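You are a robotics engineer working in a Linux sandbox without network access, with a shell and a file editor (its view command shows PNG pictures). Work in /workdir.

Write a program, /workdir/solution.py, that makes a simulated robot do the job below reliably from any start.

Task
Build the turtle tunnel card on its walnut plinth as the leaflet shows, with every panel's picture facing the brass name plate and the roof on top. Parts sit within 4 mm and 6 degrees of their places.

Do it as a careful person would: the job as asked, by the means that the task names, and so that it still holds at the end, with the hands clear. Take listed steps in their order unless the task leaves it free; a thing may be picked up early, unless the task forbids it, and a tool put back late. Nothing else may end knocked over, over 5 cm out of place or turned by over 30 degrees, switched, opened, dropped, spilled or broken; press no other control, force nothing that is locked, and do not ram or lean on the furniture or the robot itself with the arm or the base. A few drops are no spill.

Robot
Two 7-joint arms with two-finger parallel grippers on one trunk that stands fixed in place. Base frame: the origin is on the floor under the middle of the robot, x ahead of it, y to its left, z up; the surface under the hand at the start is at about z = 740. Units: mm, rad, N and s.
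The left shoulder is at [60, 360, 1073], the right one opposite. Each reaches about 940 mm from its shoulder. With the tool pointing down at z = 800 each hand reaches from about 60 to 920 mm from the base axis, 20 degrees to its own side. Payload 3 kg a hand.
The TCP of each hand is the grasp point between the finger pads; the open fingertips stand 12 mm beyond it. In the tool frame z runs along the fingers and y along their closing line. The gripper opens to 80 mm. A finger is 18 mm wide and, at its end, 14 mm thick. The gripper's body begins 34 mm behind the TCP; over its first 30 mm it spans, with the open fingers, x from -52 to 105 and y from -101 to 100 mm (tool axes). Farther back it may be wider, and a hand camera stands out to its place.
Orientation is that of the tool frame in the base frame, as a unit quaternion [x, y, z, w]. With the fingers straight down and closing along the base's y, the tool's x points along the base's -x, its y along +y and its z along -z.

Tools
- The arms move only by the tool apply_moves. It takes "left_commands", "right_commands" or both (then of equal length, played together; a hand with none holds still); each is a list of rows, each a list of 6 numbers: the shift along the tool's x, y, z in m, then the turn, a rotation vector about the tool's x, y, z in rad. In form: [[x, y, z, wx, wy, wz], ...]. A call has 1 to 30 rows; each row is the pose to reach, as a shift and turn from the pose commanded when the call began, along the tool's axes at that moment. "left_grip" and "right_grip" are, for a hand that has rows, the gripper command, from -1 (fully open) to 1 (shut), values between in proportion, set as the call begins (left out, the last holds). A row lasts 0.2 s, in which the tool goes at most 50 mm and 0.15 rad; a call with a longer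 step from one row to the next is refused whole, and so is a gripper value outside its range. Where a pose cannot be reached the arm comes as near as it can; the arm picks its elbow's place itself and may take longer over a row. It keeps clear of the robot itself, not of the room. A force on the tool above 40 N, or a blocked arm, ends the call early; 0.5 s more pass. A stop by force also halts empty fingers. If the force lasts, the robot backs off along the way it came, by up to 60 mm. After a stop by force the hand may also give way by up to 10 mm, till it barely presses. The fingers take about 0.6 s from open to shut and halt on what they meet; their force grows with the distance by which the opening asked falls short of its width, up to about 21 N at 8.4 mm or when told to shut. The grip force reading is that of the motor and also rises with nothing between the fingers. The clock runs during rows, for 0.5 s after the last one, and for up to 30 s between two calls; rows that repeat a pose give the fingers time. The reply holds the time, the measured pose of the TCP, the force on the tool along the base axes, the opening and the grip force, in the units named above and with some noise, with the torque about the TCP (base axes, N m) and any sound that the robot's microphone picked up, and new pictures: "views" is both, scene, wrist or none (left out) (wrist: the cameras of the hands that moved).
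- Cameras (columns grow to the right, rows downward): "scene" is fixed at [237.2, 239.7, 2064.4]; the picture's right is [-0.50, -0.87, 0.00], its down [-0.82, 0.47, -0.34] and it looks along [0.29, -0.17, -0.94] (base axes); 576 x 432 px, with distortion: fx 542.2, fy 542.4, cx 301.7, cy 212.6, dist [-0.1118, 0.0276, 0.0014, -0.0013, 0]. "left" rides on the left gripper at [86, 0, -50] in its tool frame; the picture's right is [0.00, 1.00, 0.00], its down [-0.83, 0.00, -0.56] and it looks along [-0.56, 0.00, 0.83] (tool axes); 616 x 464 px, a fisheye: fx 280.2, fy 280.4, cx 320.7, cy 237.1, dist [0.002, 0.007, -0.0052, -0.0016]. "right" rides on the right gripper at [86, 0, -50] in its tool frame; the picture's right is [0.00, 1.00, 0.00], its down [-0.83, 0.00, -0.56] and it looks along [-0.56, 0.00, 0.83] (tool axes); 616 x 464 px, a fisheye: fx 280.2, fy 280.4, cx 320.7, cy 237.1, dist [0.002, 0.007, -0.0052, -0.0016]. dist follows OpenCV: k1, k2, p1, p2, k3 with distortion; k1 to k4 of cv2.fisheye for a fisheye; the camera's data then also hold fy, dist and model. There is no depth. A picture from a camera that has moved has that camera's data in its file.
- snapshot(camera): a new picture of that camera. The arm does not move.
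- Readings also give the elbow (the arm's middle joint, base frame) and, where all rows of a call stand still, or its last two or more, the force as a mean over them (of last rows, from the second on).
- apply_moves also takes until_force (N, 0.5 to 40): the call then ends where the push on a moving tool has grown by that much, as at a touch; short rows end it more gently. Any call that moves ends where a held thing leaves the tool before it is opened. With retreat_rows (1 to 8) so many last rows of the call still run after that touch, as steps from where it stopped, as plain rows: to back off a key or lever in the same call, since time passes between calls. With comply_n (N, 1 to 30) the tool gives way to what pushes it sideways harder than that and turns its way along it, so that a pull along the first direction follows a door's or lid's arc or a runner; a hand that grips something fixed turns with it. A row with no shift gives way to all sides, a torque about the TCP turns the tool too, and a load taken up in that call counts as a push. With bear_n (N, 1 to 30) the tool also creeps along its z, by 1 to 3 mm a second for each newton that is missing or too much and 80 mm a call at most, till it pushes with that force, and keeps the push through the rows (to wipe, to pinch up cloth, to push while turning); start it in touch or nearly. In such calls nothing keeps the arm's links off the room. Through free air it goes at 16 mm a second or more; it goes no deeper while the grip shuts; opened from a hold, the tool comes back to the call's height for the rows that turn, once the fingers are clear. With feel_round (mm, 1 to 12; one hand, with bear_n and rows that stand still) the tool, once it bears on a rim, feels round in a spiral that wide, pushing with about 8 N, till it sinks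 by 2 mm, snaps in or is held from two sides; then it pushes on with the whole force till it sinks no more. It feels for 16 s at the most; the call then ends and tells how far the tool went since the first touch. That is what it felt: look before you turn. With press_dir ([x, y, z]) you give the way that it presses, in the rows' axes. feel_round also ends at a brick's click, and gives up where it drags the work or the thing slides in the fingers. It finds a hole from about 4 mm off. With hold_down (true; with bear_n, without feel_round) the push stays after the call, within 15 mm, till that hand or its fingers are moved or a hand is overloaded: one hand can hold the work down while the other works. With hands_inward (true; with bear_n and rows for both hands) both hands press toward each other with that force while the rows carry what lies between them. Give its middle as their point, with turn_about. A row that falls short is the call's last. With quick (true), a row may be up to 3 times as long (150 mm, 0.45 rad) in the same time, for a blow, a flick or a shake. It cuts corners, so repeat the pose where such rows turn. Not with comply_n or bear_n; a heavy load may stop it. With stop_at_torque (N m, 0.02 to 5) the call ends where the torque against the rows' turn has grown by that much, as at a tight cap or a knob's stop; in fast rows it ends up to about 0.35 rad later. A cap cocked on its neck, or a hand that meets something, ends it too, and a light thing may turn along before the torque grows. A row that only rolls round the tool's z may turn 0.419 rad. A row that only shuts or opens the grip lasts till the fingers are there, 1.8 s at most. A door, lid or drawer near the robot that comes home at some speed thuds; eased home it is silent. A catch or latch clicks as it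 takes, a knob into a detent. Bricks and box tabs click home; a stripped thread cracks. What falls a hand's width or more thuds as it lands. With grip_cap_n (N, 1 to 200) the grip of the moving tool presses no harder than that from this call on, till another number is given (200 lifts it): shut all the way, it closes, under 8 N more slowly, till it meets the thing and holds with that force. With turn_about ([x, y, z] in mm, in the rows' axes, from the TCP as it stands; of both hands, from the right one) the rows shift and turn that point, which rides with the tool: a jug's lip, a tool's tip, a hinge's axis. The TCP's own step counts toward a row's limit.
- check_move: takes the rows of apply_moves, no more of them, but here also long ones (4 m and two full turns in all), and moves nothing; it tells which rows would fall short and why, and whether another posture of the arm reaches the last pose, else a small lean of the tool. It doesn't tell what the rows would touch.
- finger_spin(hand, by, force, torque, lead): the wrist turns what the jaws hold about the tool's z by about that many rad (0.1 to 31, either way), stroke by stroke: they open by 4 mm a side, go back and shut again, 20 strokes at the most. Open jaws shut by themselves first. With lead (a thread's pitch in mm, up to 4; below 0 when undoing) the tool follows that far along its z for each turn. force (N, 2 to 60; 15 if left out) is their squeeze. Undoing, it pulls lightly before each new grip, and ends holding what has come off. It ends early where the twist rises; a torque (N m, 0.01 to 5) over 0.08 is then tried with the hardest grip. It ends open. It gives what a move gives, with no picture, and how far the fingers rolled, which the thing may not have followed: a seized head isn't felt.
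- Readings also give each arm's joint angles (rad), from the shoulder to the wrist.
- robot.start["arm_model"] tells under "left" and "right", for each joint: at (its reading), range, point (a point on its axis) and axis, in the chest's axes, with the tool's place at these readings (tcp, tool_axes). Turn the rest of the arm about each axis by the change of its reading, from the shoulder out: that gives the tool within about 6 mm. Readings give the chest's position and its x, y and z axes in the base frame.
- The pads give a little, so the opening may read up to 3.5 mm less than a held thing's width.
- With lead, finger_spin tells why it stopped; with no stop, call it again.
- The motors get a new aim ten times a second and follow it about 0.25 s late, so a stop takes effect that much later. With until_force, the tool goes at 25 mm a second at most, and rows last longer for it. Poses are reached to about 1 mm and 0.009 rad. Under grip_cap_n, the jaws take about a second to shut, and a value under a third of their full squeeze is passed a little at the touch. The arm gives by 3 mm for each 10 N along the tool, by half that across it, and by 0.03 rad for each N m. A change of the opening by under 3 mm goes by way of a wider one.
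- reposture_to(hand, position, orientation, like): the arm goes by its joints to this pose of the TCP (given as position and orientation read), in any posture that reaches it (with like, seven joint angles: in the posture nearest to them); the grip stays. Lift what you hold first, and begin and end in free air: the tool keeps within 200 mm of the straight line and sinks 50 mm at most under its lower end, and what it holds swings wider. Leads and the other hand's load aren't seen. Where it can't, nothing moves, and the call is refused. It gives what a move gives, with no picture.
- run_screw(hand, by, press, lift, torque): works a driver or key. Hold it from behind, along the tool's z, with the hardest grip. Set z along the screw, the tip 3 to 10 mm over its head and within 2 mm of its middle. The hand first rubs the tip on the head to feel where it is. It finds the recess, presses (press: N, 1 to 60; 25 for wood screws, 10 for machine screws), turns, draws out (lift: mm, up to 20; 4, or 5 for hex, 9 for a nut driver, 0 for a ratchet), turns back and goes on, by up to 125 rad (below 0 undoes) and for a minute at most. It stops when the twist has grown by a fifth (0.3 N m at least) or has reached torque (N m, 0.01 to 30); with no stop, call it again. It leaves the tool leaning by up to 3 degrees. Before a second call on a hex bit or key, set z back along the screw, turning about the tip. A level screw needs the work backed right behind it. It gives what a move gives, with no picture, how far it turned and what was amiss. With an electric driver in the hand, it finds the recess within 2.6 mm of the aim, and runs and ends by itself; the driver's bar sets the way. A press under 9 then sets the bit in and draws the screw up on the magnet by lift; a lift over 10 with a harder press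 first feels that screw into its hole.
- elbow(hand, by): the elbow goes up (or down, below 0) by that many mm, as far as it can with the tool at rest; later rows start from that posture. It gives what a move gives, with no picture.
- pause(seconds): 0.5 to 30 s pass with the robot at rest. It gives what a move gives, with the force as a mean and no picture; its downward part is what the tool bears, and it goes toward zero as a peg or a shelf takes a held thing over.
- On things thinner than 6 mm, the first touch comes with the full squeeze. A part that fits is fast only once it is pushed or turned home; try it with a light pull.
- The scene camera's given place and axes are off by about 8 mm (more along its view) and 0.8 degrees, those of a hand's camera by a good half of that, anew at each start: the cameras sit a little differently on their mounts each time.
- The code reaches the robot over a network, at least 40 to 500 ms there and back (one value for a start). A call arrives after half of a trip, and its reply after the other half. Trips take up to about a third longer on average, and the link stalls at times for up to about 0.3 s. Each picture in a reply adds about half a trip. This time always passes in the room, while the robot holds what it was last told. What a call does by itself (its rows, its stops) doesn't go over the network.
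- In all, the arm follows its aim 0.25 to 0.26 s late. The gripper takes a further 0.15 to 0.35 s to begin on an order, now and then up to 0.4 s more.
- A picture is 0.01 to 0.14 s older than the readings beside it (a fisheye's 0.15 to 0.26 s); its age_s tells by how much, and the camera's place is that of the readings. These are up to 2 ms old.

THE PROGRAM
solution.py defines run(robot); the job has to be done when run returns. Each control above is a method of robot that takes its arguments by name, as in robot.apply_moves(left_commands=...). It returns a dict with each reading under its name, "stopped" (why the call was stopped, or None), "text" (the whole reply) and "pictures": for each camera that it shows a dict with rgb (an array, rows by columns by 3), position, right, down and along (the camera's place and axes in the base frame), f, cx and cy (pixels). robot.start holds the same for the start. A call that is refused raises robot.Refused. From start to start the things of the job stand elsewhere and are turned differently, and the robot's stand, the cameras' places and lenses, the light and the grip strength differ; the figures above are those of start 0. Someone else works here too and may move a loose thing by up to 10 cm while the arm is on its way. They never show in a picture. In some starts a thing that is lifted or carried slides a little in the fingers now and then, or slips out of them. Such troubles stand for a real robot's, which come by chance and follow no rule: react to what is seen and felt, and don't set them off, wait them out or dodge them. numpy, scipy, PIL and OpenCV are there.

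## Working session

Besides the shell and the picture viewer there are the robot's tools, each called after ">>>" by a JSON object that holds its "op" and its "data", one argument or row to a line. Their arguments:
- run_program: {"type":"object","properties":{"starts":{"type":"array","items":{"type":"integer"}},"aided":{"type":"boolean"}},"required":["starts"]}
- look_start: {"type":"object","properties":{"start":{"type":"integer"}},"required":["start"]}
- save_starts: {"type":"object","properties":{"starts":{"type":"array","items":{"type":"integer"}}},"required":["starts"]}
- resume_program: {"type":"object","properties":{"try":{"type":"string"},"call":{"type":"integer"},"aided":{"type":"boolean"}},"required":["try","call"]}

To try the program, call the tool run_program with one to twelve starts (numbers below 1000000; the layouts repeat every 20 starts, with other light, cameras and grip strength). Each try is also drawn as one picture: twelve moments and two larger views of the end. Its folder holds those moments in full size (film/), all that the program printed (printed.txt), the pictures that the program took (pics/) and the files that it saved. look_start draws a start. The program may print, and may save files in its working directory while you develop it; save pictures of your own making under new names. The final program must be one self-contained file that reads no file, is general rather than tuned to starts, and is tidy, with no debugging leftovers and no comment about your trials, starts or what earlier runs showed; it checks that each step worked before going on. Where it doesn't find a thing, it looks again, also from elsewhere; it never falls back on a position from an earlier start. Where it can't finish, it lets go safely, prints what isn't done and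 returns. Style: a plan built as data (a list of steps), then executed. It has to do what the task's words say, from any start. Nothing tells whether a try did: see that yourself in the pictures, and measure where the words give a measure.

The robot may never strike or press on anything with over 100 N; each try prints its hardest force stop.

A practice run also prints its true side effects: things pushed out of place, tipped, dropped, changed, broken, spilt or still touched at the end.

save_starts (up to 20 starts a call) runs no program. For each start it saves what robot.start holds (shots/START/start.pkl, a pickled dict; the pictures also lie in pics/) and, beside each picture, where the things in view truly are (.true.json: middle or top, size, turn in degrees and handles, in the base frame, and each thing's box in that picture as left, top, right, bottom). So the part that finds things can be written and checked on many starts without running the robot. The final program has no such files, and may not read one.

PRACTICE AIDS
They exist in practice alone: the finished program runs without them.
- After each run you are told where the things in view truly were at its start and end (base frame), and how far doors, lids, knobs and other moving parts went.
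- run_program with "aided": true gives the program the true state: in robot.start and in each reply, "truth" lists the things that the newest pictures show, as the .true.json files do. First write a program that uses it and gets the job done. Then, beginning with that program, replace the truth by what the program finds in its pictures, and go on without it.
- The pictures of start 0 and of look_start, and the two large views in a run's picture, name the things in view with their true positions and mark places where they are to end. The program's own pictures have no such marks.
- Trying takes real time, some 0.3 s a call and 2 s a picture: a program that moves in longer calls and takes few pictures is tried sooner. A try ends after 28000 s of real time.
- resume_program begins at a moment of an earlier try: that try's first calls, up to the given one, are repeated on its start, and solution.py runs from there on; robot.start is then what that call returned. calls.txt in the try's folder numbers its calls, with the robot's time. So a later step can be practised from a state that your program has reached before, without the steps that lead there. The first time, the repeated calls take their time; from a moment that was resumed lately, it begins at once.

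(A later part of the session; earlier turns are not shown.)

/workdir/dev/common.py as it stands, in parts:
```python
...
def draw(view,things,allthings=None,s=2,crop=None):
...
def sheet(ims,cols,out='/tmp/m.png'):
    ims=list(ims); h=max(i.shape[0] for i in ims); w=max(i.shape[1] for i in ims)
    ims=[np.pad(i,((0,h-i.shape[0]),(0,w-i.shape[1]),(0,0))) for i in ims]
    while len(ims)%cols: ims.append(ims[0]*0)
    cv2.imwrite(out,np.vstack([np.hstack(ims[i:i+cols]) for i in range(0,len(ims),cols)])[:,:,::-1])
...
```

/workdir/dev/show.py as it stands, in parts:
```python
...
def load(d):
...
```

```bash
cd /workdir; sed -n '/\[436\]/,/\[465\]/p' runs/036_start16/trace.txt | cut -c1-170; cd dev; cat > t27.py <<'E'
from show import *
log,arms,vs,things=load('036_start16'); print([k for k in sorted(vs) if 380<k<400])
th=things(430)
ims=[np.ascontiguousarray(draw(vs[i],[th[7]],th,s=2))[150:750,250:1000] for i in (390,392,394,396)]
log,arms,vs,things=load('036_start18'); print([k for k in sorted(vs) if 410<k<424])
th=things(423)
ims+=[np.ascontiguousarray(draw(vs[i],th[:3],th,s=2))[150:750,250:1000] for i in [k for k in sorted(vs) if 410<k<424]]
sheet(ims,3)
E
python t27.py
```

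```text
   [436] settle cream wind [  87.5  -230.29  -23.68    0.07    3.69    0.15] sup 0.65 col 0.53 moved [0.77 0.61]
   [438 t=821.4] right at [ 778.8 -250.7  826.3] F [ 0.   0.8 -0.4] w 23.5 
   [439 t=823.0] right at [ 778.1 -250.6  826.2] F [-3.3 -0.4 -0.4] w 1.6 
   [443] measure cream wind [-35.19   3.19 109.59  -0.06   0.51  -0.53] sup 0.82 moved [0.11 0.14] col 0.41 plinth [686.54 -19.69  -0.14]
   [446] measure cream wind [-35.02  -2.34  87.77  -0.36  -0.16   0.08] sup 0.86 moved [0.03 0.14] col 0.42 plinth [686.34 -19.47  -0.26]
   [448 t=835.0] right at [651.2 -21.6 932.5] F [-0.1 -0.8  0.7] w 1.6 STOP stopped in row 7 (right hand): the force on the tool changed by as much as was asked; the 
   [451] measure cream wind [-35.14  -1.71  87.18   0.23  -0.07  -0.03] sup 0.86 moved [0.68 0.04] col 0.42 plinth [686.45 -19.24  -0.16]
   [453 t=840.6] right at [651.1 -19.8 928.2] F [ 0.1 -0.1  0.2] w 1.6 
   [454 t=845.4] right at [650.6 -19.4 858.5] F [-0.1 -0.4 -1. ] w 1.6 
   [455 t=847.7] right at [650.  -19.8 850.5] F [ 0.5 -0.7 -0.4] w 1.6 
   [460] measure cream wind [-36.65  -0.6    0.54  -0.06   0.59  -0.28] sup 0.83 moved [0.46 0.86] col 0.63 plinth [687.55 -19.13  -0.62]
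== roof [460 t=852.7 cpu=243] right [  0.    0.   20.5 180.    0.   90. ] 26
   [465] settle roof       [ -96.79 -291.84  -22.32    0.43   -0.1   109.86] sup 0.85 col 0.69 moved [1.15 0.26] c [ 587.62 -309.9   755.28] [([587.0, -310.0, 764.0], -16
[383, 388, 390, 392, 394, 396, 398]
[417, 422]
```

View /tmp/m.png

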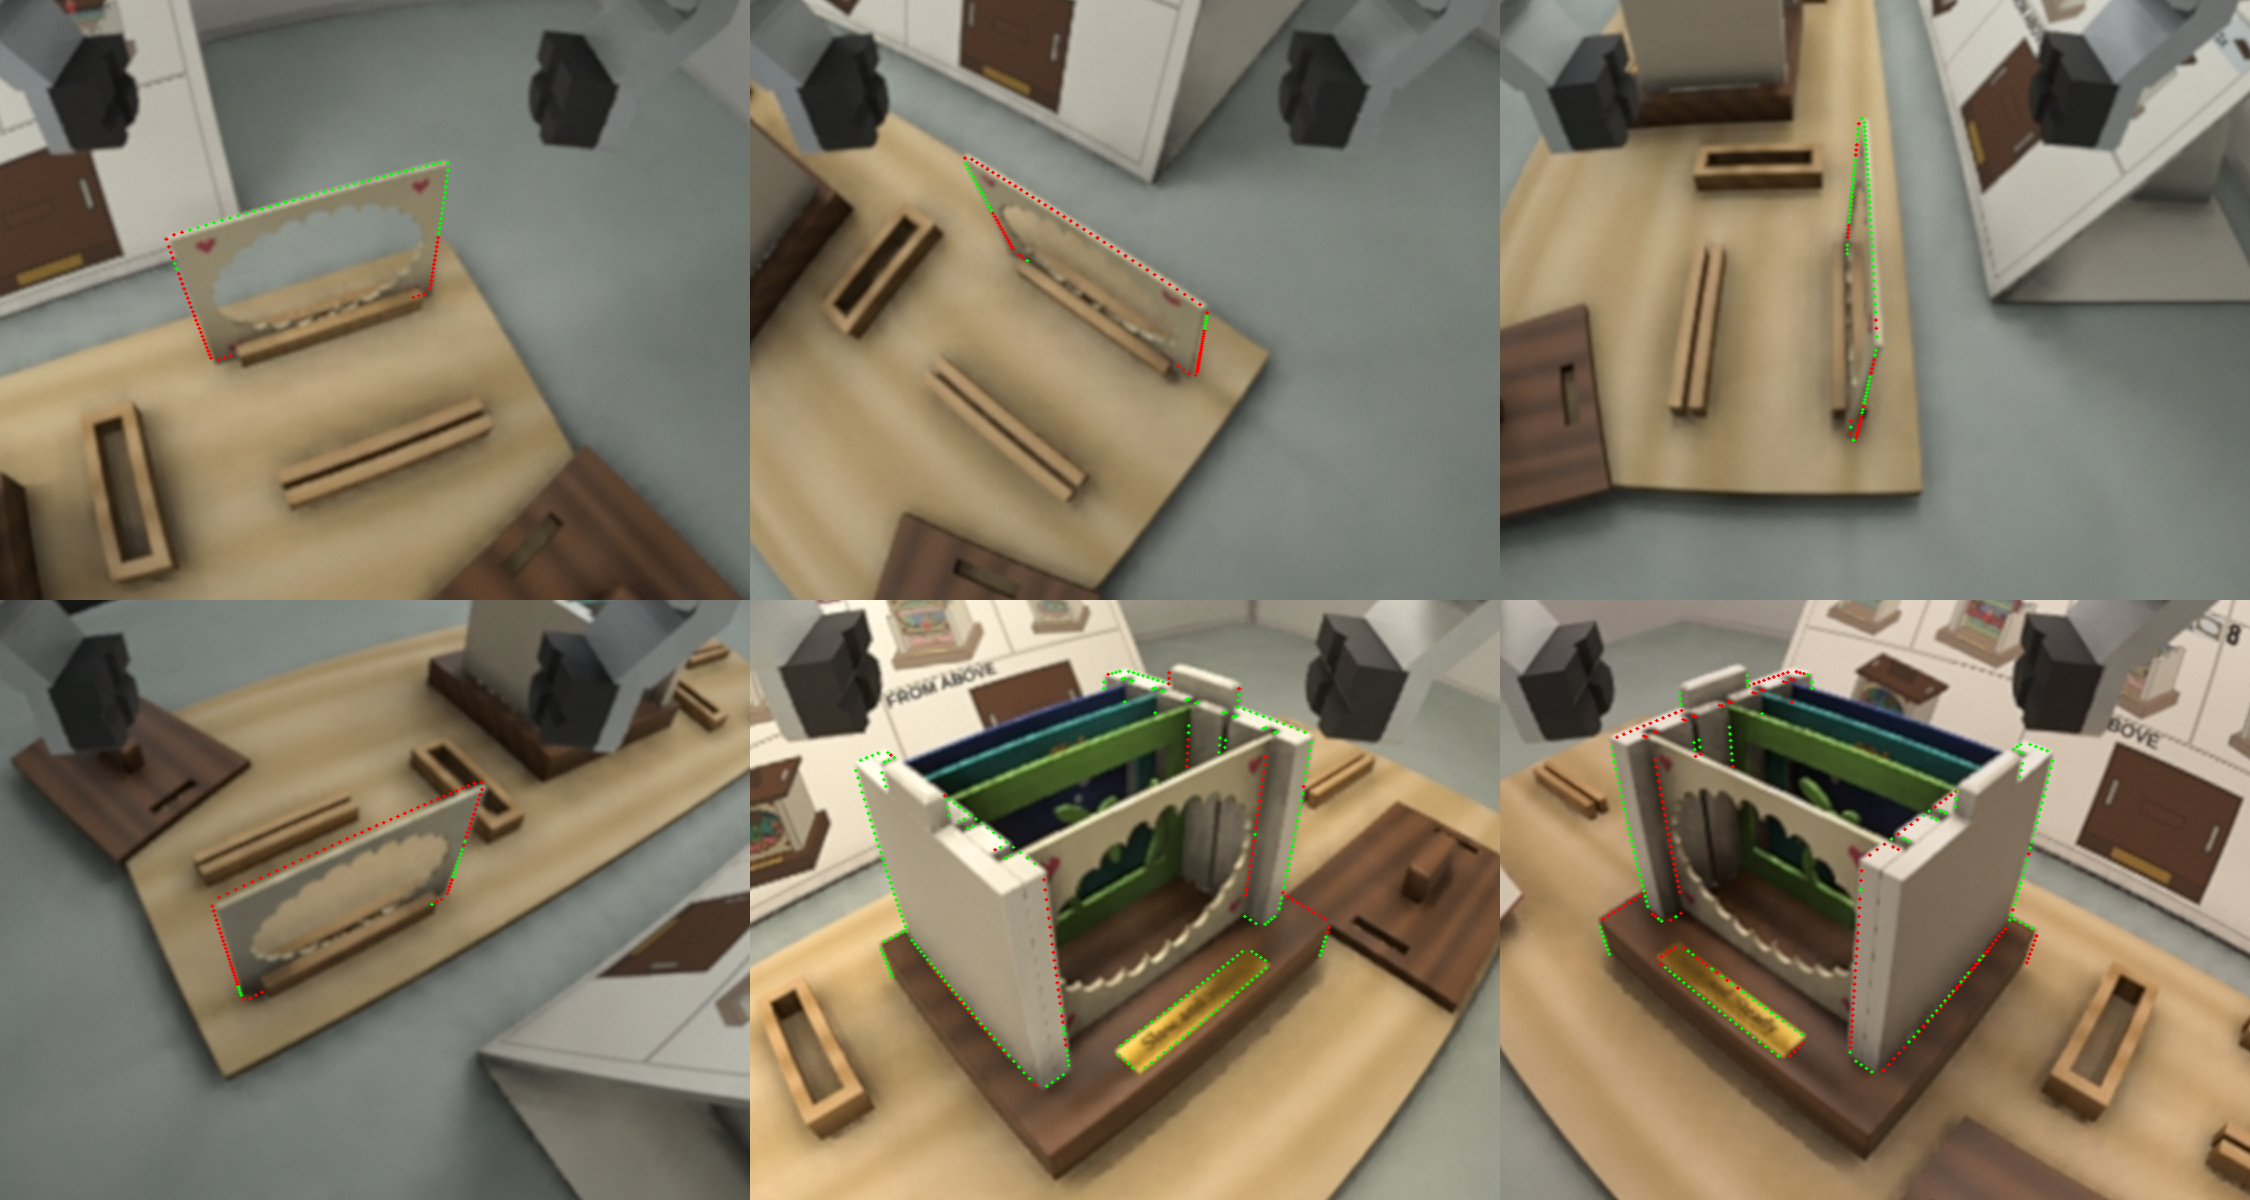

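```bash
cd /workdir; wc -l src/*.py; cat src/a_geometry.py src/b_shapes.py
```

```text
   89 src/a_geometry.py
  145 src/b_shapes.py
  153 src/c_vision.py
   78 src/d_search.py
  198 src/e_motion.py
  100 src/f_plan.py
  267 src/g_bench.py
  257 src/h_builder.py
 1287 total
"""Builds the turtle tunnel card: two walls, five picture panels and the roof.

Poses are 4x4 matrices in the base frame, lengths are mm. In the frame of every
part x points to the back of the finished card, y to its left and z up.
"""
from dataclasses import dataclass, replace
from itertools import product

import cv2
import numpy as np
from scipy.spatial.transform import Rotation


# ------------------------------------------------------------------ geometry

def shift(x=0.0, y=0.0, z=0.0):
    pose = np.eye(4)
    pose[:3, 3] = x, y, z
    return pose


def turn(axis, degrees):
    pose = np.eye(4)
    pose[:3, :3] = Rotation.from_euler(axis, degrees, degrees=True).as_matrix()
    return pose


def from_vector(vector):
    """Pose from a shift (mm) and a rotation vector (rad)."""
    pose = shift(*vector[:3])
    pose[:3, :3] = Rotation.from_rotvec(vector[3:]).as_matrix()
    return pose


def pose_from(position, axes):
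    pose = shift(*position)
    pose[:3, :3] = Rotation.from_matrix(np.array(axes).T).as_matrix()
    return pose


def to_vector(pose):
    return np.r_[pose[:3, 3], Rotation.from_matrix(pose[:3, :3]).as_rotvec()]


def inverse(pose):
    return np.linalg.inv(pose)


def transform(pose, points):
    return np.asarray(points) @ pose[:3, :3].T + pose[:3, 3]


def between(start, end, share):
    return start @ from_vector(share * to_vector(inverse(start) @ end))


def gap(first, second):
    """Distance (mm) and angle (degrees) between two poses."""
    vector = to_vector(inverse(first) @ second)
    return np.linalg.norm(vector[:3]), np.degrees(np.linalg.norm(vector[3:]))


def heading(pose):
    return np.degrees(np.arctan2(pose[1, 0], pose[0, 0]))


def at_height(pose, z):
    return shift(z=z - pose[2, 3]) @ pose


def span(limit, step):
    """Evenly spaced values from -limit to limit."""
    return np.linspace(-limit, limit, 2 * int(round(limit / step)) + 1)


def lowest(pose, boxes):
    """Height of the lowest corner of boxes at this pose."""
    return transform(pose, [corner for box in boxes for corner in product(*box.T)])[:, 2].min()


def crosses_box(origin, points, low, high):
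    """Tells for each point whether the line from origin to it runs through the box."""
    direction = points - origin
    direction = np.where(np.abs(direction) < 1e-9, 1e-9, direction)
    first, second = (low - origin) / direction, (high - origin) / direction
    enter = np.minimum(first, second).max(axis=1)
    leave = np.maximum(first, second).min(axis=1)
    return (enter < leave) & (enter < 1) & (leave > 0)


# ------------------------------------------------------------------ the parts of the kit

TABLE_Z = 740.0
BOARD_THICKNESS = 11.0
PLINTH_HEIGHT = 23.0
SLOT_Y = 56.55
WALL_HEIGHT = 82.0
TAB_HEIGHT = 11.0
TAB_Y = SLOT_Y + 3.0
TENON_DEPTH = 15.0
TENON_WIDTH = 60.0
GROOVE_PITCH = 18.0
PANEL_WIDTH = 110.0
PANEL_HEIGHT = 80.0
ROOF_THICKNESS = 6.0
ROOF_HEIGHT = 27.0
AXES = np.eye(3)
NO_FACE = np.zeros(3)


class Shape:
    """Solid boxes, and sample points along the edges that show in a picture.

    A sample holds its place, the edge's direction, a direction across the edge,
    whether that side is brighter (1), darker (-1) or either (0), and the normals
    of two faces: it shows where just one of them is turned to the camera.
    A pair is two points, one on the part's own colour and one just off it.
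    """

    def __init__(self):
        self.boxes = []
        self.samples = np.empty((0, 16))
        self.pairs = np.empty((0, 2, 3))

    @property
    def centre(self):
        return self.boxes[0].mean(axis=0)

    def pair(self, on, off):
        """Adds a pair and its mirror image in y."""
        pair = np.array([on, off], float)
        self.pairs = np.concatenate([self.pairs, [pair, pair * (1, -1, 1)]])

    def line(self, start, end, across, brighter, face, other_face):
        start, end = np.array(start, float), np.array(end, float)
        length = np.linalg.norm(end - start)
        count = max(1, int(length / 3))
        margin = min(1.5 / length, 0.35)
        shares = margin + (1 - 2 * margin) * (np.arange(count) + 0.5) / count
        rest = np.r_[(end - start) / length, across, face, other_face, brighter]
        rows = np.c_[start + np.outer(shares, end - start), np.tile(rest, (count, 1))]
        self.samples = np.vstack([self.samples, rows])
        return self

    def box(self, low, high, brighter=0, without=()):
        """A solid box and its outline, leaving out the edges of the faces (axis, side) given."""
        corners = np.array([low, high], float)
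        self.boxes.append(corners)
        for along, i, j in product(range(3), (0, 1), (0, 1)):
            u, v = (along + 1) % 3, (along + 2) % 3
            if (u, i) in without or (v, j) in without:
                continue
            ends = corners.copy()
            ends[:, u], ends[:, v] = corners[i, u], corners[j, v]
            faces = AXES[u] * (2 * i - 1), AXES[v] * (2 * j - 1)
            self.line(*ends, -faces[0] - faces[1], brighter, *faces)
        return self

    def add(self, other, pose):
        """Takes in the boxes and edges of another shape, which stands square to this one."""
        directions = (other.samples[:, 3:15].reshape(-1, 3) @ pose[:3, :3].T).reshape(-1, 12)
        self.samples = np.vstack([self.samples, np.c_[transform(pose, other.samples[:, :3]), directions, other.samples[:, 15]]])
        self.boxes += [np.sort(transform(pose, box), axis=0) for box in other.boxes]

    def patch(self, centre, half_x, half_y, brighter):
        """A rectangle on an upper face that is brighter or darker than that face."""
        for side in (-1, 1):
            for a, b in ((AXES[0] * half_x, AXES[1] * half_y), (AXES[1] * half_y, AXES[0] * half_x)):
                middle = np.array(centre) + side * a
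                self.line(middle - b, middle + b, -side * a / np.linalg.norm(a), brighter, AXES[2], NO_FACE)
        return self


def plinth_shape():
    shape = Shape().box((-67.7, -75, -PLINTH_HEIGHT), (52.9, 75, 0), -1, without=[(2, 0)])
    shape.patch((-57.9, 0, 1.2), 6, 35, 1)
    for side in (-1, 1):
        shape.patch((0, side * SLOT_Y, 0), 30.3, 6.3, -1)
    for x in (-22, 0, 22):
        shape.pair((x, SLOT_Y - 12, 0), (x, SLOT_Y, 0))
        shape.pair((x, SLOT_Y + 12, 0), (x, SLOT_Y, 0))
        shape.pair((2 * x - 8, 69, 0), (2 * x - 8, 85, 0))
        shape.pair((46, 35 + x, 0), (61, 35 + x, 0))
    for y in (6, 17, 28):
        shape.pair((-45, y, 0), (-58, y, 0))
    shape.pair((-58, 44, 0), (-58, 29, 0))
    for end in (-1, 1):
        shape.pair((end * 37, SLOT_Y, 0), (end * 24, SLOT_Y, 0))
    return shape


def wall_shape():
    """The origin is under the wall's body, and the grooves face its -y."""
    shape = Shape().box((-47.8, -6, 0), (47.8, 6, WALL_HEIGHT))
    shape.box((-15, 0, WALL_HEIGHT), (15, 6, WALL_HEIGHT + TAB_HEIGHT - 1), without=[(2, 0), (2, 1)])
    shape.boxes.append(np.array([(-TENON_WIDTH / 2, -6, -TENON_DEPTH), (TENON_WIDTH / 2, 6, 0)]))
    for groove, side in product(range(-2, 3), (-1, 1)):
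        x = groove * GROOVE_PITCH
        across = -side * AXES[0]
        shape.line((x + side * 1.3, -6, 8), (x + side * 1.3, -6, WALL_HEIGHT - 6), across, -1, -AXES[1], NO_FACE)
        shape.line((x + side * 2.35, -6, WALL_HEIGHT), (x + side * 2.35, 0, WALL_HEIGHT), across, -1, AXES[2], NO_FACE)
    pairs = [((x + 5, -6, z), (x, -6, z)) for x in GROOVE_PITCH * np.arange(-2, 3) for z in (25, 65)]
    pairs += [((x, y, WALL_HEIGHT), (x, 3.3 * y, WALL_HEIGHT)) for x in (-43, -27, 27, 43) for y in (-3, 3)]
    pairs += [((end * 44, y, z), (end * 52, y, z)) for end in (-1, 1) for y, z in ((3, 82), (-6, 50), (-6, 20))]
    pairs += [((x, 0, WALL_HEIGHT - 5), (x, 0, WALL_HEIGHT + 8)) for x in (-42, -28, 28, 42)]
    pairs += [((end * 24, 0, -9), (end * 37, 0, -9)) for end in (-1, 1)]
    shape.pairs = np.array(pairs, float)
    return shape


def panel_shape():
    """The origin is under the panel, and the picture faces its -x."""
    shape = Shape().box((-1, -PANEL_WIDTH / 2, 0), (1, PANEL_WIDTH / 2, PANEL_HEIGHT))
    behind_holder = (shape.samples[:, 2] == 0) & (np.abs(shape.samples[:, 1]) < 44)
    shape.samples = shape.samples[~behind_holder]
    for z in range(10, 76, 9):
        shape.pair((-1, 51.5, z), (0, 59, z))
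    for y in range(7, 52, 11):
        shape.pair((-1, y, 77), (0, y, 86))
    shape.pair((-1, 49, 5), (-1, 49, -6))
    return shape


def roof_shape():
    shape = Shape().box((-50, -72, 0), (50, 72, ROOF_THICKNESS), -1)
    shape.boxes.append(np.array([(-7, -25, ROOF_THICKNESS), (7, 25, ROOF_HEIGHT)]))
    for side in (-1, 1):
        shape.patch((0, side * TAB_Y, ROOF_THICKNESS), 15.8, 3.9, -1)
        for y in (10, 35, 60):
            shape.pair((side * 43, y, ROOF_THICKNESS), (side * 58, y, 0))
        for x in (14, 40):
            shape.pair((side * x, 67, ROOF_THICKNESS), (side * x, 80, 0))
    return shape
```

```bash
cd /workdir; cat src/c_vision.py src/d_search.py
```

```text
# ------------------------------------------------------------------ seeing

FISHEYE_RIM = 295.0


def hand_boxes(opening):
    """Boxes in the tool frame that hold the gripper's body and its fingers."""
    inner = opening / 2
    boxes = [((-35, -101, -260), (35, 101, -33))]
    for low, high in (((-10, inner - 1, -7), (10, inner + 15, 13)), ((-12, inner + 5, -34), (12, inner + 26, -5))):
        boxes += [(low, high), ((low[0], -high[1], low[2]), (high[0], -low[1], high[2]))]
    return [np.array(box, float) for box in boxes]


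class View:
    """One picture from a hand's camera, with the hands that stood in its way."""

    def __init__(self, picture, hand, solids):
        self.picture, self.hand, self.solids = picture, hand, solids
        self.given = pose_from(picture["position"], [picture["right"], picture["down"], picture["along"]])
        self.image = cv2.GaussianBlur(picture["rgb"].astype(np.float32), (0, 0), 0.6)

    @property
    def camera(self):
        return shift(*-self.hand.camera_offset) @ self.given @ self.hand.mount_error

    def pixels(self, points):
        """Pixels of points that are given in the camera's frame."""
        picture = self.picture
        x, y, z = points[..., 0], points[..., 1], points[..., 2]
        k = [float(value) for value in picture["dist"]]
        radius = np.hypot(x, y) + 1e-6
        angle = np.minimum(np.arctan2(radius, z), 1.3)
        a = angle * angle
        scale = angle * (1 + a * (k[0] + a * (k[1] + a * (k[2] + a * k[3])))) / radius
        return np.stack([picture["cx"] + picture["f"] * x * scale, picture["cy"] + picture["fy"] * y * scale], axis=-1)

    def project(self, points):
        return self.pixels(transform(inverse(self.camera), points))

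    def within(self, pixels):
        height, width = self.image.shape[:2]
        u, v = pixels[..., 0], pixels[..., 1]
        inside = (u > 4) & (v > 4) & (u < width - 5) & (v < height - 5)
        return inside & (np.hypot(u - self.picture["cx"], v - self.picture["cy"]) < FISHEYE_RIM)

    def sees(self, points, things):
        """Tells which points lie in the picture with no hand or thing before them."""
        seen = self.within(self.project(points))
        solids = self.solids + [(thing.pose, thing.shape.boxes) for thing in things if thing.pose is not None]
        for pose, boxes in solids:
            back = inverse(pose)
            origin, local = transform(back, self.camera[:3, 3]), transform(back, points)
            for low, high in boxes:
                seen &= ~crosses_box(origin, local, low + 0.2, high - 0.2)
        return seen

    def edge_samples(self, thing, things):
        samples = thing.shape.samples
        sight = transform(inverse(thing.pose), self.camera[:3, 3]) - samples[:, :3]
        facing = [(sight * samples[:, k:k + 3]).sum(axis=1) > 0 for k in (9, 12)]
        samples = samples[facing[0] != facing[1]]
        return samples[self.sees(transform(thing.pose, samples[:, :3]), things)]

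    def find_edges(self, pose, samples, radius):
        """Looks across each sample for its edge: (found, offset in pixels, normal in the picture)."""
        place = self.project(transform(pose, samples[:, :3]))
        along = self.project(transform(pose, samples[:, :3] + 0.5 * samples[:, 3:6])) - place
        across = self.project(transform(pose, samples[:, :3] + 0.5 * samples[:, 6:9])) - place
        along /= np.linalg.norm(along, axis=1, keepdims=True) + 1e-9
        normal = along[:, ::-1] * (-1, 1)
        normal *= np.where((across * normal).sum(axis=1) < 0, -1, 1)[:, None]
        steps = np.arange(-radius - 1, radius + 1.01, 0.25)
        profile = 0
        for side in (-1, 0, 1):
            spots = ((place + side * along)[:, None] + steps[:, None] * normal[:, None]).astype(np.float32)
            profile = profile + cv2.remap(self.image, spots, None, cv2.INTER_CUBIC) / 3
        slope, steps = profile[:, 4:] - profile[:, :-4], steps[2:-2]
        strength = np.sqrt((slope ** 2).mean(axis=2))
        strength[slope.sum(axis=2) * samples[:, 15:] < 0] = 0
        middle = strength[:, 1:-1]
        peaks = (middle >= strength[:, :-2]) & (middle > strength[:, 2:]) & (middle > 3)
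        merit = peaks * np.sqrt(middle) * np.exp(-0.5 * (steps[1:-1] / radius) ** 2)
        best, rows = merit.argmax(axis=1) + 1, np.arange(len(samples))
        before, top, after = (strength[rows, best + k] for k in (-1, 0, 1))
        offset = steps[best] + 0.125 * (before - after) / np.minimum(before - 2 * top + after, -1e-6)
        return peaks.any(axis=1), offset, normal


def freedom(x, y, z, roll, pitch, yaw):
    """How far a pose may be off along (mm) and about (degrees) its own axes."""
    return np.r_[x, y, z, np.radians([roll, pitch, yaw])]


PROBES = [from_vector(1e-4 * row) for row in np.eye(6)]
WIDE = (12, 10, 8, 6, 4, 3, 2, 2)
NARROW = (5, 4, 3, 2, 2)


def fit(unknown, views, things, radii=NARROW, mounts=None):
    """Moves things till their edges match the pictures.

    unknown maps each thing to its freedom; things are all that may hide them;
    mounts maps hands to the freedom of their cameras, which are corrected along with them.
    """
    hands = mounts or {}
    owners = list(unknown) + list(hands)
    firsts = [thing.pose for thing in unknown] + [hand.mount_error for hand in hands]
    stiffness = 1 / np.concatenate([*unknown.values(), *hands.values()]) ** 2
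    state = np.zeros(6 * len(owners))
    for radius in radii:
        slopes, offsets = [np.zeros((0, len(state)))], [np.zeros(0)]
        for view, thing in product(views, unknown):
            samples = view.edge_samples(thing, things)
            if not len(samples):
                continue
            found, offset, normal = view.find_edges(thing.pose, samples, radius)
            points, normal = samples[found, :3], normal[found]
            relative = inverse(view.camera) @ thing.pose
            varied = {thing: [relative @ probe for probe in PROBES]}
            if view.hand in hands:
                varied[view.hand] = [inverse(probe) @ relative for probe in PROBES]
            place = view.pixels(transform(relative, points))
            slope = np.zeros((len(points), len(state)))
            for owner, poses in varied.items():
                for k, pose in enumerate(poses):
                    moved = view.pixels(transform(pose, points)) - place
                    slope[:, 6 * owners.index(owner) + k] = (moved * normal).sum(axis=1) / 1e-4
            slopes.append(slope)
            offsets.append(offset[found])
        slope, offset = np.vstack(slopes), np.concatenate(offsets)
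        step = np.zeros_like(state)
        for scale in np.geomspace(radius, radius / 5, 10):
            weight = 1 / (1 + ((offset - slope @ step) / scale) ** 2) ** 2 / scale
            normal_matrix = slope.T @ (slope * weight[:, None]) + np.diag(stiffness)
            step = np.linalg.solve(normal_matrix, slope.T @ (weight * offset) - stiffness * state)
        state += step
        for owner, first, vector in zip(owners, firsts, state.reshape(-1, 6)):
            setattr(owner, "pose" if owner in unknown else "mount_error", first @ from_vector(vector))


def support(thing, views, things):
    """Share of the thing's visible edge samples that the pictures bear out."""
    hits = total = 0
    for view in views:
        samples = view.edge_samples(thing, things)
        if len(samples):
            found, offset, _ = view.find_edges(thing.pose, samples, 2)
            hits += np.count_nonzero(found & (np.abs(offset) < 1))
            total += len(samples)
    return hits / max(total, 30)


def likeness(tones, colour):
    """How like the colour the tones (logarithms of red, green and blue) are, from 0 to 1."""
    difference = tones - np.log(np.array(colour, np.float32))
    brightness = difference.mean(axis=-1)
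    tint = ((difference - brightness[..., None]) ** 2).sum(axis=-1)
    return np.exp(-0.5 * (tint / 0.2 ** 2 + (brightness / 0.5) ** 2))


def resemblance(thing, views, poses, pairs):
    """For each pose, how well the thing's colour ends in the pictures where the pairs say that it does."""
    points = pairs.reshape(-1, 3).astype(np.float32)
    total = np.zeros(len(poses))
    for view in views:
        tones = np.log(cv2.GaussianBlur(view.image, (0, 0), 0.7) + 4)
        alike = np.array([likeness(tones, colour).ravel() for colour in thing.colours])
        tones = tones.reshape(-1, 3)
        for first in range(0, len(poses), 20000):
            relative = (inverse(view.camera) @ poses[first:first + 20000]).astype(np.float32)
            pixels = view.pixels(points @ relative[:, :3, :3].transpose(0, 2, 1) + relative[:, None, :3, 3])
            inside = view.within(pixels)
            index = np.where(inside, np.rint(pixels) @ np.float32([1, view.image.shape[1]]), 0).astype(int)
            on, off = index[:, 0::2], index[:, 1::2]
            contrast = np.minimum(np.abs(tones[on] - tones[off]) @ np.float32([1.2, 1.2, 1.2]), 1)
            from_behind = ((relative[:, :3, 0] * relative[:, :3, 3]).sum(axis=1, keepdims=True) < 0).astype(int)
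            merit = alike[from_behind, on] * contrast * (inside[:, 0::2] & inside[:, 1::2])
            total[first:first + 20000] += merit.mean(axis=1)
    return total / len(views)


def spread_poses(centre, reach_x, reach_y, step, orientations):
    """Every orientation at every point of a level grid about the centre."""
    x, y = np.meshgrid(span(reach_x, step), span(reach_y, step))
    poses = np.repeat((centre @ np.array(orientations))[:, None], x.size, axis=1)
    poses[:, :, :3, 3] += np.outer(x, centre[:3, 0]) + np.outer(y, centre[:3, 1])
    return poses.reshape(-1, 4, 4)


def likeliest(thing, views, poses, count):
    """The few distinct poses that resemble the pictures most."""
    pairs = thing.shape.pairs
    for stride, keep in ((7, 30000), (3, 3000)):
        if len(poses) > keep:
            poses = poses[np.argsort(-resemblance(thing, views, poses, pairs[::stride]))[:keep]]
    merits = resemblance(thing, views, poses, pairs)
    chosen = []
    for index in np.argsort(-merits)[:500]:
        if all(np.any(np.greater(gap(poses[index], pose), (8, 12))) for pose in chosen):
            chosen.append(poses[index])
            if len(chosen) == count:
                break
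    return chosen


def colour_match(thing, views, things):
    """The resemblance of the thing as it stands, counting only what the cameras can see of it."""
    total = count = 0
    for view in views:
        pairs = thing.shape.pairs
        pairs = pairs[view.sees(transform(thing.pose, pairs[:, 0]), [each for each in things if each is not thing])]
        if len(pairs):
            total += len(pairs) * resemblance(thing, [view], thing.pose[None], pairs)[0]
            count += len(pairs)
    return total / max(count, 6)


def settle(thing, guesses, loose, views, things, radii=WIDE):
    """Fits the thing from each guess and keeps the best. Returns how well the pictures bear that out."""
    results = []
    for guess in guesses:
        thing.pose = guess
        fit({thing: loose}, views, things, radii)
        backing = support(thing, views, things)
        results.append((backing * np.sqrt(resemblance(thing, views, thing.pose[None], thing.shape.pairs)[0] + 0.01),
                        backing, thing.pose))
    _, backing, thing.pose = max(results, key=lambda result: result[0])
    return backing
```

```bash
cd /workdir; cat src/e_motion.py src/f_plan.py
```

```text
# ------------------------------------------------------------------ moving

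DOWN = turn("y", 180)
CAMERA_PLACE = np.array([86.0, 0.0, -50.0])
CAMERA_AXIS = np.array([-0.562, 0.0, 0.827])
MOST_ROWS = 30
PLAIN_POSTURE = np.array([0.0, 0.4, 0.0, 1.9, 0.0, 0.85, 0.0])
POSTURE_PULL = 1e-5 * np.array([0.01, 0.01, 6.0, 0.01, 1.0, 0.01, 0.01])
LEAST_ELBOW_BEND, EASY_ELBOW_BEND = 0.55, 0.85


class Trouble(Exception):
    """Something did not go as it should."""


class Hand:
    """One arm: its readings, its kinematics, the pose that it was told last and its camera's calibration."""

    def __init__(self, side, start):
        self.side = side
        self.sign = 1 if side == "left" else -1
        model = {name: np.array(value) for name, value in start["arm_model"][side].items()}
        chest = pose_from(start["chest position"], start["chest axes"])
        self.pivots, self.axes = transform(chest, model["point"]), model["axis"] @ chest[:3, :3].T
        self.first_joints, self.limits = model["at"], model["range"]
        self.mount_error = np.eye(4)
        self.camera_offset = np.zeros(3)
        self.read(start)
        self.first_tool = self.aim = self.tool
        self.aim_doubt = 1.0

    def read(self, reply):
        self.tool = shift(*reply[f"{self.side}_position"])
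        self.tool[:3, :3] = Rotation.from_quat(reply[f"{self.side}_orientation"]).as_matrix()
        self.opening = reply[f"{self.side}_gripper_width"]
        self.force = np.array(reply.get(f"{self.side}_mean force", reply[f"{self.side}_contact_force"]))
        self.torque = np.array(reply[f"{self.side}_wrist_torque"])
        self.joints = np.array(reply[f"{self.side}_joint angles"])

    def chain(self, joints):
        """The tool's pose at these joint angles, and how it moves (m, rad) with each of them."""
        motion, pivots, axes = np.eye(4), [], []
        turns = Rotation.from_rotvec(self.axes * (joints - self.first_joints)[:, None]).as_matrix()
        for pivot, axis, rotation in zip(self.pivots, self.axes, turns):
            pivots.append(transform(motion, pivot))
            axes.append(motion[:3, :3] @ axis)
            step = shift(*pivot - rotation @ pivot)
            step[:3, :3] = rotation
            motion = motion @ step
        tool = motion @ self.first_tool
        return tool, np.c_[np.cross(axes, tool[:3, 3] - pivots) / 1000, axes].T

    def posture(self, pose):
        """Joint angles for this pose with little twist in the arm, or None if it is out of reach."""
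        plain = PLAIN_POSTURE.copy()
        plain[0] = np.radians(self.bearing(pose[:3, 3]))
        plain[6] = plain[0] - np.radians(self.swing(pose))
        joints, low, high = plain, self.limits[:, 0] + 0.1, self.limits[:, 1] - 0.1
        low[3] = LEAST_ELBOW_BEND
        for _ in range(25):
            tool, slopes = self.chain(joints)
            error = np.r_[(pose - tool)[:3, 3] / 1000, Rotation.from_matrix(pose[:3, :3] @ tool[:3, :3].T).as_rotvec()]
            step = np.linalg.solve(slopes.T @ slopes + np.diag(POSTURE_PULL),
                                   slopes.T @ error + POSTURE_PULL * (plain - joints))
            joints = np.clip(joints + step / max(1, np.abs(step).max() / 0.3), low, high)
            if np.abs(step).max() < 1e-3:
                break
        return joints if np.linalg.norm(error) < 2e-3 else None

    def swing(self, pose):
        """Turn of the hand in degrees: 0 with its camera looking ahead, 90 looking inward."""
        return (-self.sign * (heading(pose @ turn("z", 90)) - 90) + 90) % 360 - 90

    def can_reach(self, pose):
        joints = self.posture(pose)
        return joints is not None and joints[3] > EASY_ELBOW_BEND

    def bearing(self, point):
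        """Degrees by which the arm turns inward to point at this place."""
        x, y, _ = point - self.pivots[0]
        return -self.sign * np.degrees(np.arctan2(y, x))

    def viewpoint(self, target, swing, tilt, distance, floor):
        """A pose within reach, no lower than floor, from which the camera sees the target.

        The fingers tilt away from the shoulder, so that the forearm need not roll.
        """
        pose = shift(*target)
        for _ in range(4):
            bearing = self.bearing(pose[:3, 3])
            pointing = turn("z", -self.sign * bearing) @ turn("y", -tilt) @ turn("z", self.sign * (bearing - swing)) @ DOWN
            pose = shift(*target) @ pointing @ shift(*(-CAMERA_PLACE - distance * CAMERA_AXIS))
        pose = at_height(pose, max(pose[2, 3], floor))
        inward = shift(*0.02 * (self.pivots[0] - pose[:3, 3]) * (1, 1, 0))
        for _ in range(25):
            if self.can_reach(pose):
                return pose
            pose = inward @ pose
        raise Trouble(f"the {self.side} hand cannot get to where it would look from")


def trace(start, waypoints, pace):
    """Poses through the waypoints, at most pace mm apart, that start and end each leg gently."""
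    poses = []
    for end in waypoints:
        distance, angle = gap(start, end)
        if max(distance, angle) < 0.01 and poses:
            continue
        count = max(1, int(np.ceil(max(distance / pace, angle / 7.0))))
        steps = np.array([0.5] + [1.0] * (count - 1) + [0.5]) if count > 1 else np.ones(1)
        poses += [between(start, end, share) for share in np.cumsum(steps) / steps.sum()]
        start = end
    return poses


class Arms:
    """Moves the hands and takes pictures."""

    def __init__(self, robot):
        self.robot = robot
        self.hands = [Hand(side, robot.start) for side in ("left", "right")]

    def other(self, hand):
        return self.hands[1 - self.hands.index(hand)]

    def take_reply(self, hand, end, reply):
        """Reads the reply to a move to end. Returns why that was stopped, or None."""
        for each in self.hands:
            each.read(reply)
        hand.aim = end
        if reply["stopped"]:
            hand.aim, hand.aim_doubt = hand.tool, 4.0
        return reply["stopped"]

    def play(self, hand, poses, opening=None, **options):
        """One call along these poses. Returns why it was stopped, or None."""
        back = inverse(hand.aim)
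        options[f"{hand.side}_commands"] = [(to_vector(back @ pose) * (1e-3, 1e-3, 1e-3, 1, 1, 1)).tolist() for pose in poses]
        if opening is not None:
            options[f"{hand.side}_grip"] = 1 - min(opening, 80) / 40
        hand.aim_doubt += gap(hand.aim, poses[-1])[0] / 300
        return self.take_reply(hand, poses[-1], self.robot.apply_moves(**options))

    def move(self, hand, waypoints, pace=30.0, opening=None):
        """Moves the hand through free air in straight lines."""
        poses = trace(hand.aim, waypoints, pace) + [waypoints[-1]]
        for first in range(0, len(poses), MOST_ROWS):
            stopped = self.play(hand, poses[first:first + MOST_ROWS], opening)
            if stopped:
                raise Trouble(f"a move was stopped: {stopped}")
        distance, angle = gap(hand.aim, hand.tool)
        # The tool lands scattered about its aim, so each landing tells a little about where that is.
        hand.aim_doubt += 10 * (distance > 2.5)
        gain = hand.aim_doubt / (hand.aim_doubt + 1)
        hand.aim, hand.aim_doubt = between(hand.aim, hand.tool, gain), gain
        if distance > 6 or angle > 2.5:
            raise Trouble(f"the {hand.side} hand fell short of its aim")

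    def travel(self, hand, end):
        """Moves the hand through free air by its joints, which keeps the arm untwisted, near a straight line."""
        joints = hand.posture(end)
        if joints is None:
            raise Trouble(f"the {hand.side} hand cannot reach far enough")
        middle = hand.chain((hand.joints + joints) / 2)[0]
        stray = middle[:3, 3] - (hand.aim + end)[:3, 3] / 2
        if gap(hand.aim, end)[0] > 80 and (stray[2] < -8 or np.linalg.norm(stray) > 40):
            self.travel(hand, shift(*-stray) @ middle)
            return self.travel(hand, end)
        try:
            reply = self.robot.reposture_to(hand=hand.side, position=end[:3, 3].tolist(), like=joints.tolist(),
                                            orientation=Rotation.from_matrix(end[:3, :3]).as_quat().tolist())
        except self.robot.Refused:
            return self.move(hand, [end])
        hand.aim_doubt = 0.3
        stopped = self.take_reply(hand, end, reply)
        if stopped:
            raise Trouble(f"a move was stopped: {stopped}")

    def feel(self, hand, end, force, pace):
        """Moves straight to end, or till the push has grown by force. Tells whether something is in the way."""
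        start, before = hand.aim, hand.force
        poses = trace(start, [end], max(pace, gap(start, end)[0] / (MOST_ROWS - 5)))
        stopped = self.play(hand, poses + [end] * 2, until_force=force)
        way = end[:3, 3] - start[:3, 3]
        if stopped:
            hand.aim = between(start, end, (hand.tool[:3, 3] - start[:3, 3]) @ way / (way @ way))
        return bool(stopped) or (before - hand.force) @ way / np.linalg.norm(way) > 0.7 * force

    def grip(self, hand, opening):
        self.play(hand, [hand.aim] * 3, opening)

    def look(self, hand):
        picture = self.robot.snapshot(camera=hand.side)["pictures"][hand.side]
        return View(picture, hand, [(each.tool, hand_boxes(each.opening)) for each in self.hands])

    def look_both(self):
        return [self.look(hand) for hand in self.hands]


# ------------------------------------------------------------------ the plan

@dataclass(frozen=True, eq=False)
class Grip:
    """One way to hold a part, in that part's frame."""
    pose: np.ndarray            # of the tool
    width: float
    play: float                 # how much wider than that the fingers come
    way: tuple = (0, 0, 1)      # the side that they come from
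    spare: float = 0.0          # by how much the ground may stop them short

    def tool(self, part_pose, distance=0.0):
        return part_pose @ shift(*np.multiply(distance, self.way)) @ self.pose


@dataclass(frozen=True, eq=False)
class Kind:
    """How one kind of part stands before use, how it may lie after a fall, and how it is gripped and joined."""
    shape: Shape
    rest_height: float          # of its origin over the board
    stances: list               # the orientations that it may have there
    search_area: tuple          # how far about the plinth it is looked for
    search_step: float
    slack: np.ndarray           # how far a fit may move it from a guess
    falls: list = ()            # the orientations that it may have after a fall
    grips: list = ()            # with which it can be put in its place, the best first
    entry: float = 0.0          # height over its place at which it starts to engage
    hover: float = 0.0          # height over its place at which it clears the card
    symmetries: tuple = (np.eye(4),)


@dataclass(frozen=True, eq=False)
class Step:
    """Puts one part in its place, which is given in the plinth's frame."""
    name: str
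    kind: Kind
    colours: tuple              # of the part's front and back
    place: np.ndarray
    flat_grips: list = ()       # with which the part can be picked up where it lies flat


def top_grips(poses, width, plays):
    return [Grip(pose @ turn("z", half), width, play) for play in plays for pose in poses for half in (0, 180)]


def flat_grips(spots, width, play, facing=0):
    """Grips at these spots from either flat side, the hand leaning to the part's foot to leave its top free."""
    return [Grip(shift(*spot) @ turn("z", yaw) @ shift(x=-4) @ turn("y", 90 - lean), width, play,
                 tuple(-turn("z", yaw)[:3, 0]), spare=11)
            for lean in (6, 15, 25, 40) for spot in spots for yaw in (facing, facing + 180)]


def bar_grips(width, height, sides=(1, -1)):
    """Grips on the upright bars beside a panel's window."""
    return flat_grips([(0, side * (PANEL_WIDTH - width) / 2, height) for side in sides], width, 8)


def toppled(axis):
    pitches = [0] + [side * pitch for pitch in (15, 30, 50, 68, 80, 90, 100, 112) for side in (1, -1)]
    return [turn("z", yaw) @ turn(axis, pitch) for yaw in span(45, 7.5) for pitch in pitches]


ACROSS = turn("z", 90) @ DOWN
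PLINTH = Kind(
    plinth_shape(), rest_height=PLINTH_HEIGHT, stances=[turn("z", yaw) for yaw in span(45, 5)],
    search_area=(240, 400), search_step=5.0, slack=freedom(10, 10, 10, 0.01, 0.01, 5))
WALL = Kind(
    wall_shape(), rest_height=TENON_DEPTH, stances=[turn("z", 0), turn("z", 180)],
    search_area=(130, 130), search_step=2.5, slack=freedom(4, 4, 1, 1, 1, 4), falls=toppled("x"),
    grips=top_grips([shift(z=WALL_HEIGHT - 12) @ turn("y", -lean) @ DOWN for lean in (0, 10)], 12, [24]),
    entry=TENON_DEPTH, hover=40)
PANEL = Kind(
    panel_shape(), rest_height=0, stances=[turn("y", lean) for lean in (-4, 0, 4)],
    search_area=(150, 330), search_step=3.0, slack=freedom(4, 4, 0.2, 0.1, 3, 3), falls=toppled("y"),
    grips=top_grips([shift(0, side * offset, PANEL_HEIGHT - 4.5) @ turn("x", -side * lean) @ ACROSS
                     for offset, lean in ((0, 0), (0, 8), (12, 14), (25, 20), (30, 25)) for side in (1, -1)],
                    2, [22, 4]),
    entry=WALL_HEIGHT - 1, hover=108)
ROOF = Kind(
    roof_shape(), rest_height=-4, stances=[turn("z", yaw) for yaw in range(0, 180, 6)],
    search_area=(300, 450), search_step=6.0, slack=freedom(6, 6, 5, 6, 6, 5),
    falls=[turn("z", yaw) @ turn(axis, pitch) for yaw in range(0, 180, 10) for axis in "xy" for pitch in span(45, 15)],
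    grips=top_grips([shift(z=20.5) @ turn("x", lean) @ ACROSS for lean in (0, 8, -8, 14, -14)], 13, [26])
    + top_grips([shift(z=20.5) @ DOWN], 48, [26]),
    entry=TAB_HEIGHT, hover=35, symmetries=(turn("z", 0), turn("z", 180)))
WALNUT, IVORY, WHITE = (118, 84, 66), (175, 163, 140), (200, 195, 178)
TENON_GRIPS = flat_grips([(0, 0, -10)], TENON_WIDTH, 16, facing=90)

PLAN = [
    Step("left wall", WALL, (IVORY, IVORY), shift(y=SLOT_Y), TENON_GRIPS),
    Step("right wall", WALL, (IVORY, IVORY), shift(y=-SLOT_Y) @ turn("z", 180), TENON_GRIPS),
    Step("blue bubble panel", PANEL, ((46, 61, 99), WHITE), shift(2 * GROOVE_PITCH, 0, 1)),
    Step("teal wave panel", PANEL, ((54, 112, 105), WHITE), shift(GROOVE_PITCH, 0, 1), bar_grips(15, 42)),
    Step("green turtle panel", PANEL, ((83, 117, 54), WHITE), shift(0, 0, 1), bar_grips(13, 44, sides=[1])),
    Step("pink coral panel", PANEL, ((159, 92, 94), WHITE), shift(-GROOVE_PITCH, 0, 1), bar_grips(12, 53, sides=[-1])),
    Step("cream window panel", PANEL, ((154, 142, 110), WHITE), shift(-2 * GROOVE_PITCH, 0, 1), bar_grips(11, 43)),
    Step("roof", ROOF, (WALNUT, WALNUT), shift(z=WALL_HEIGHT)),
]
```

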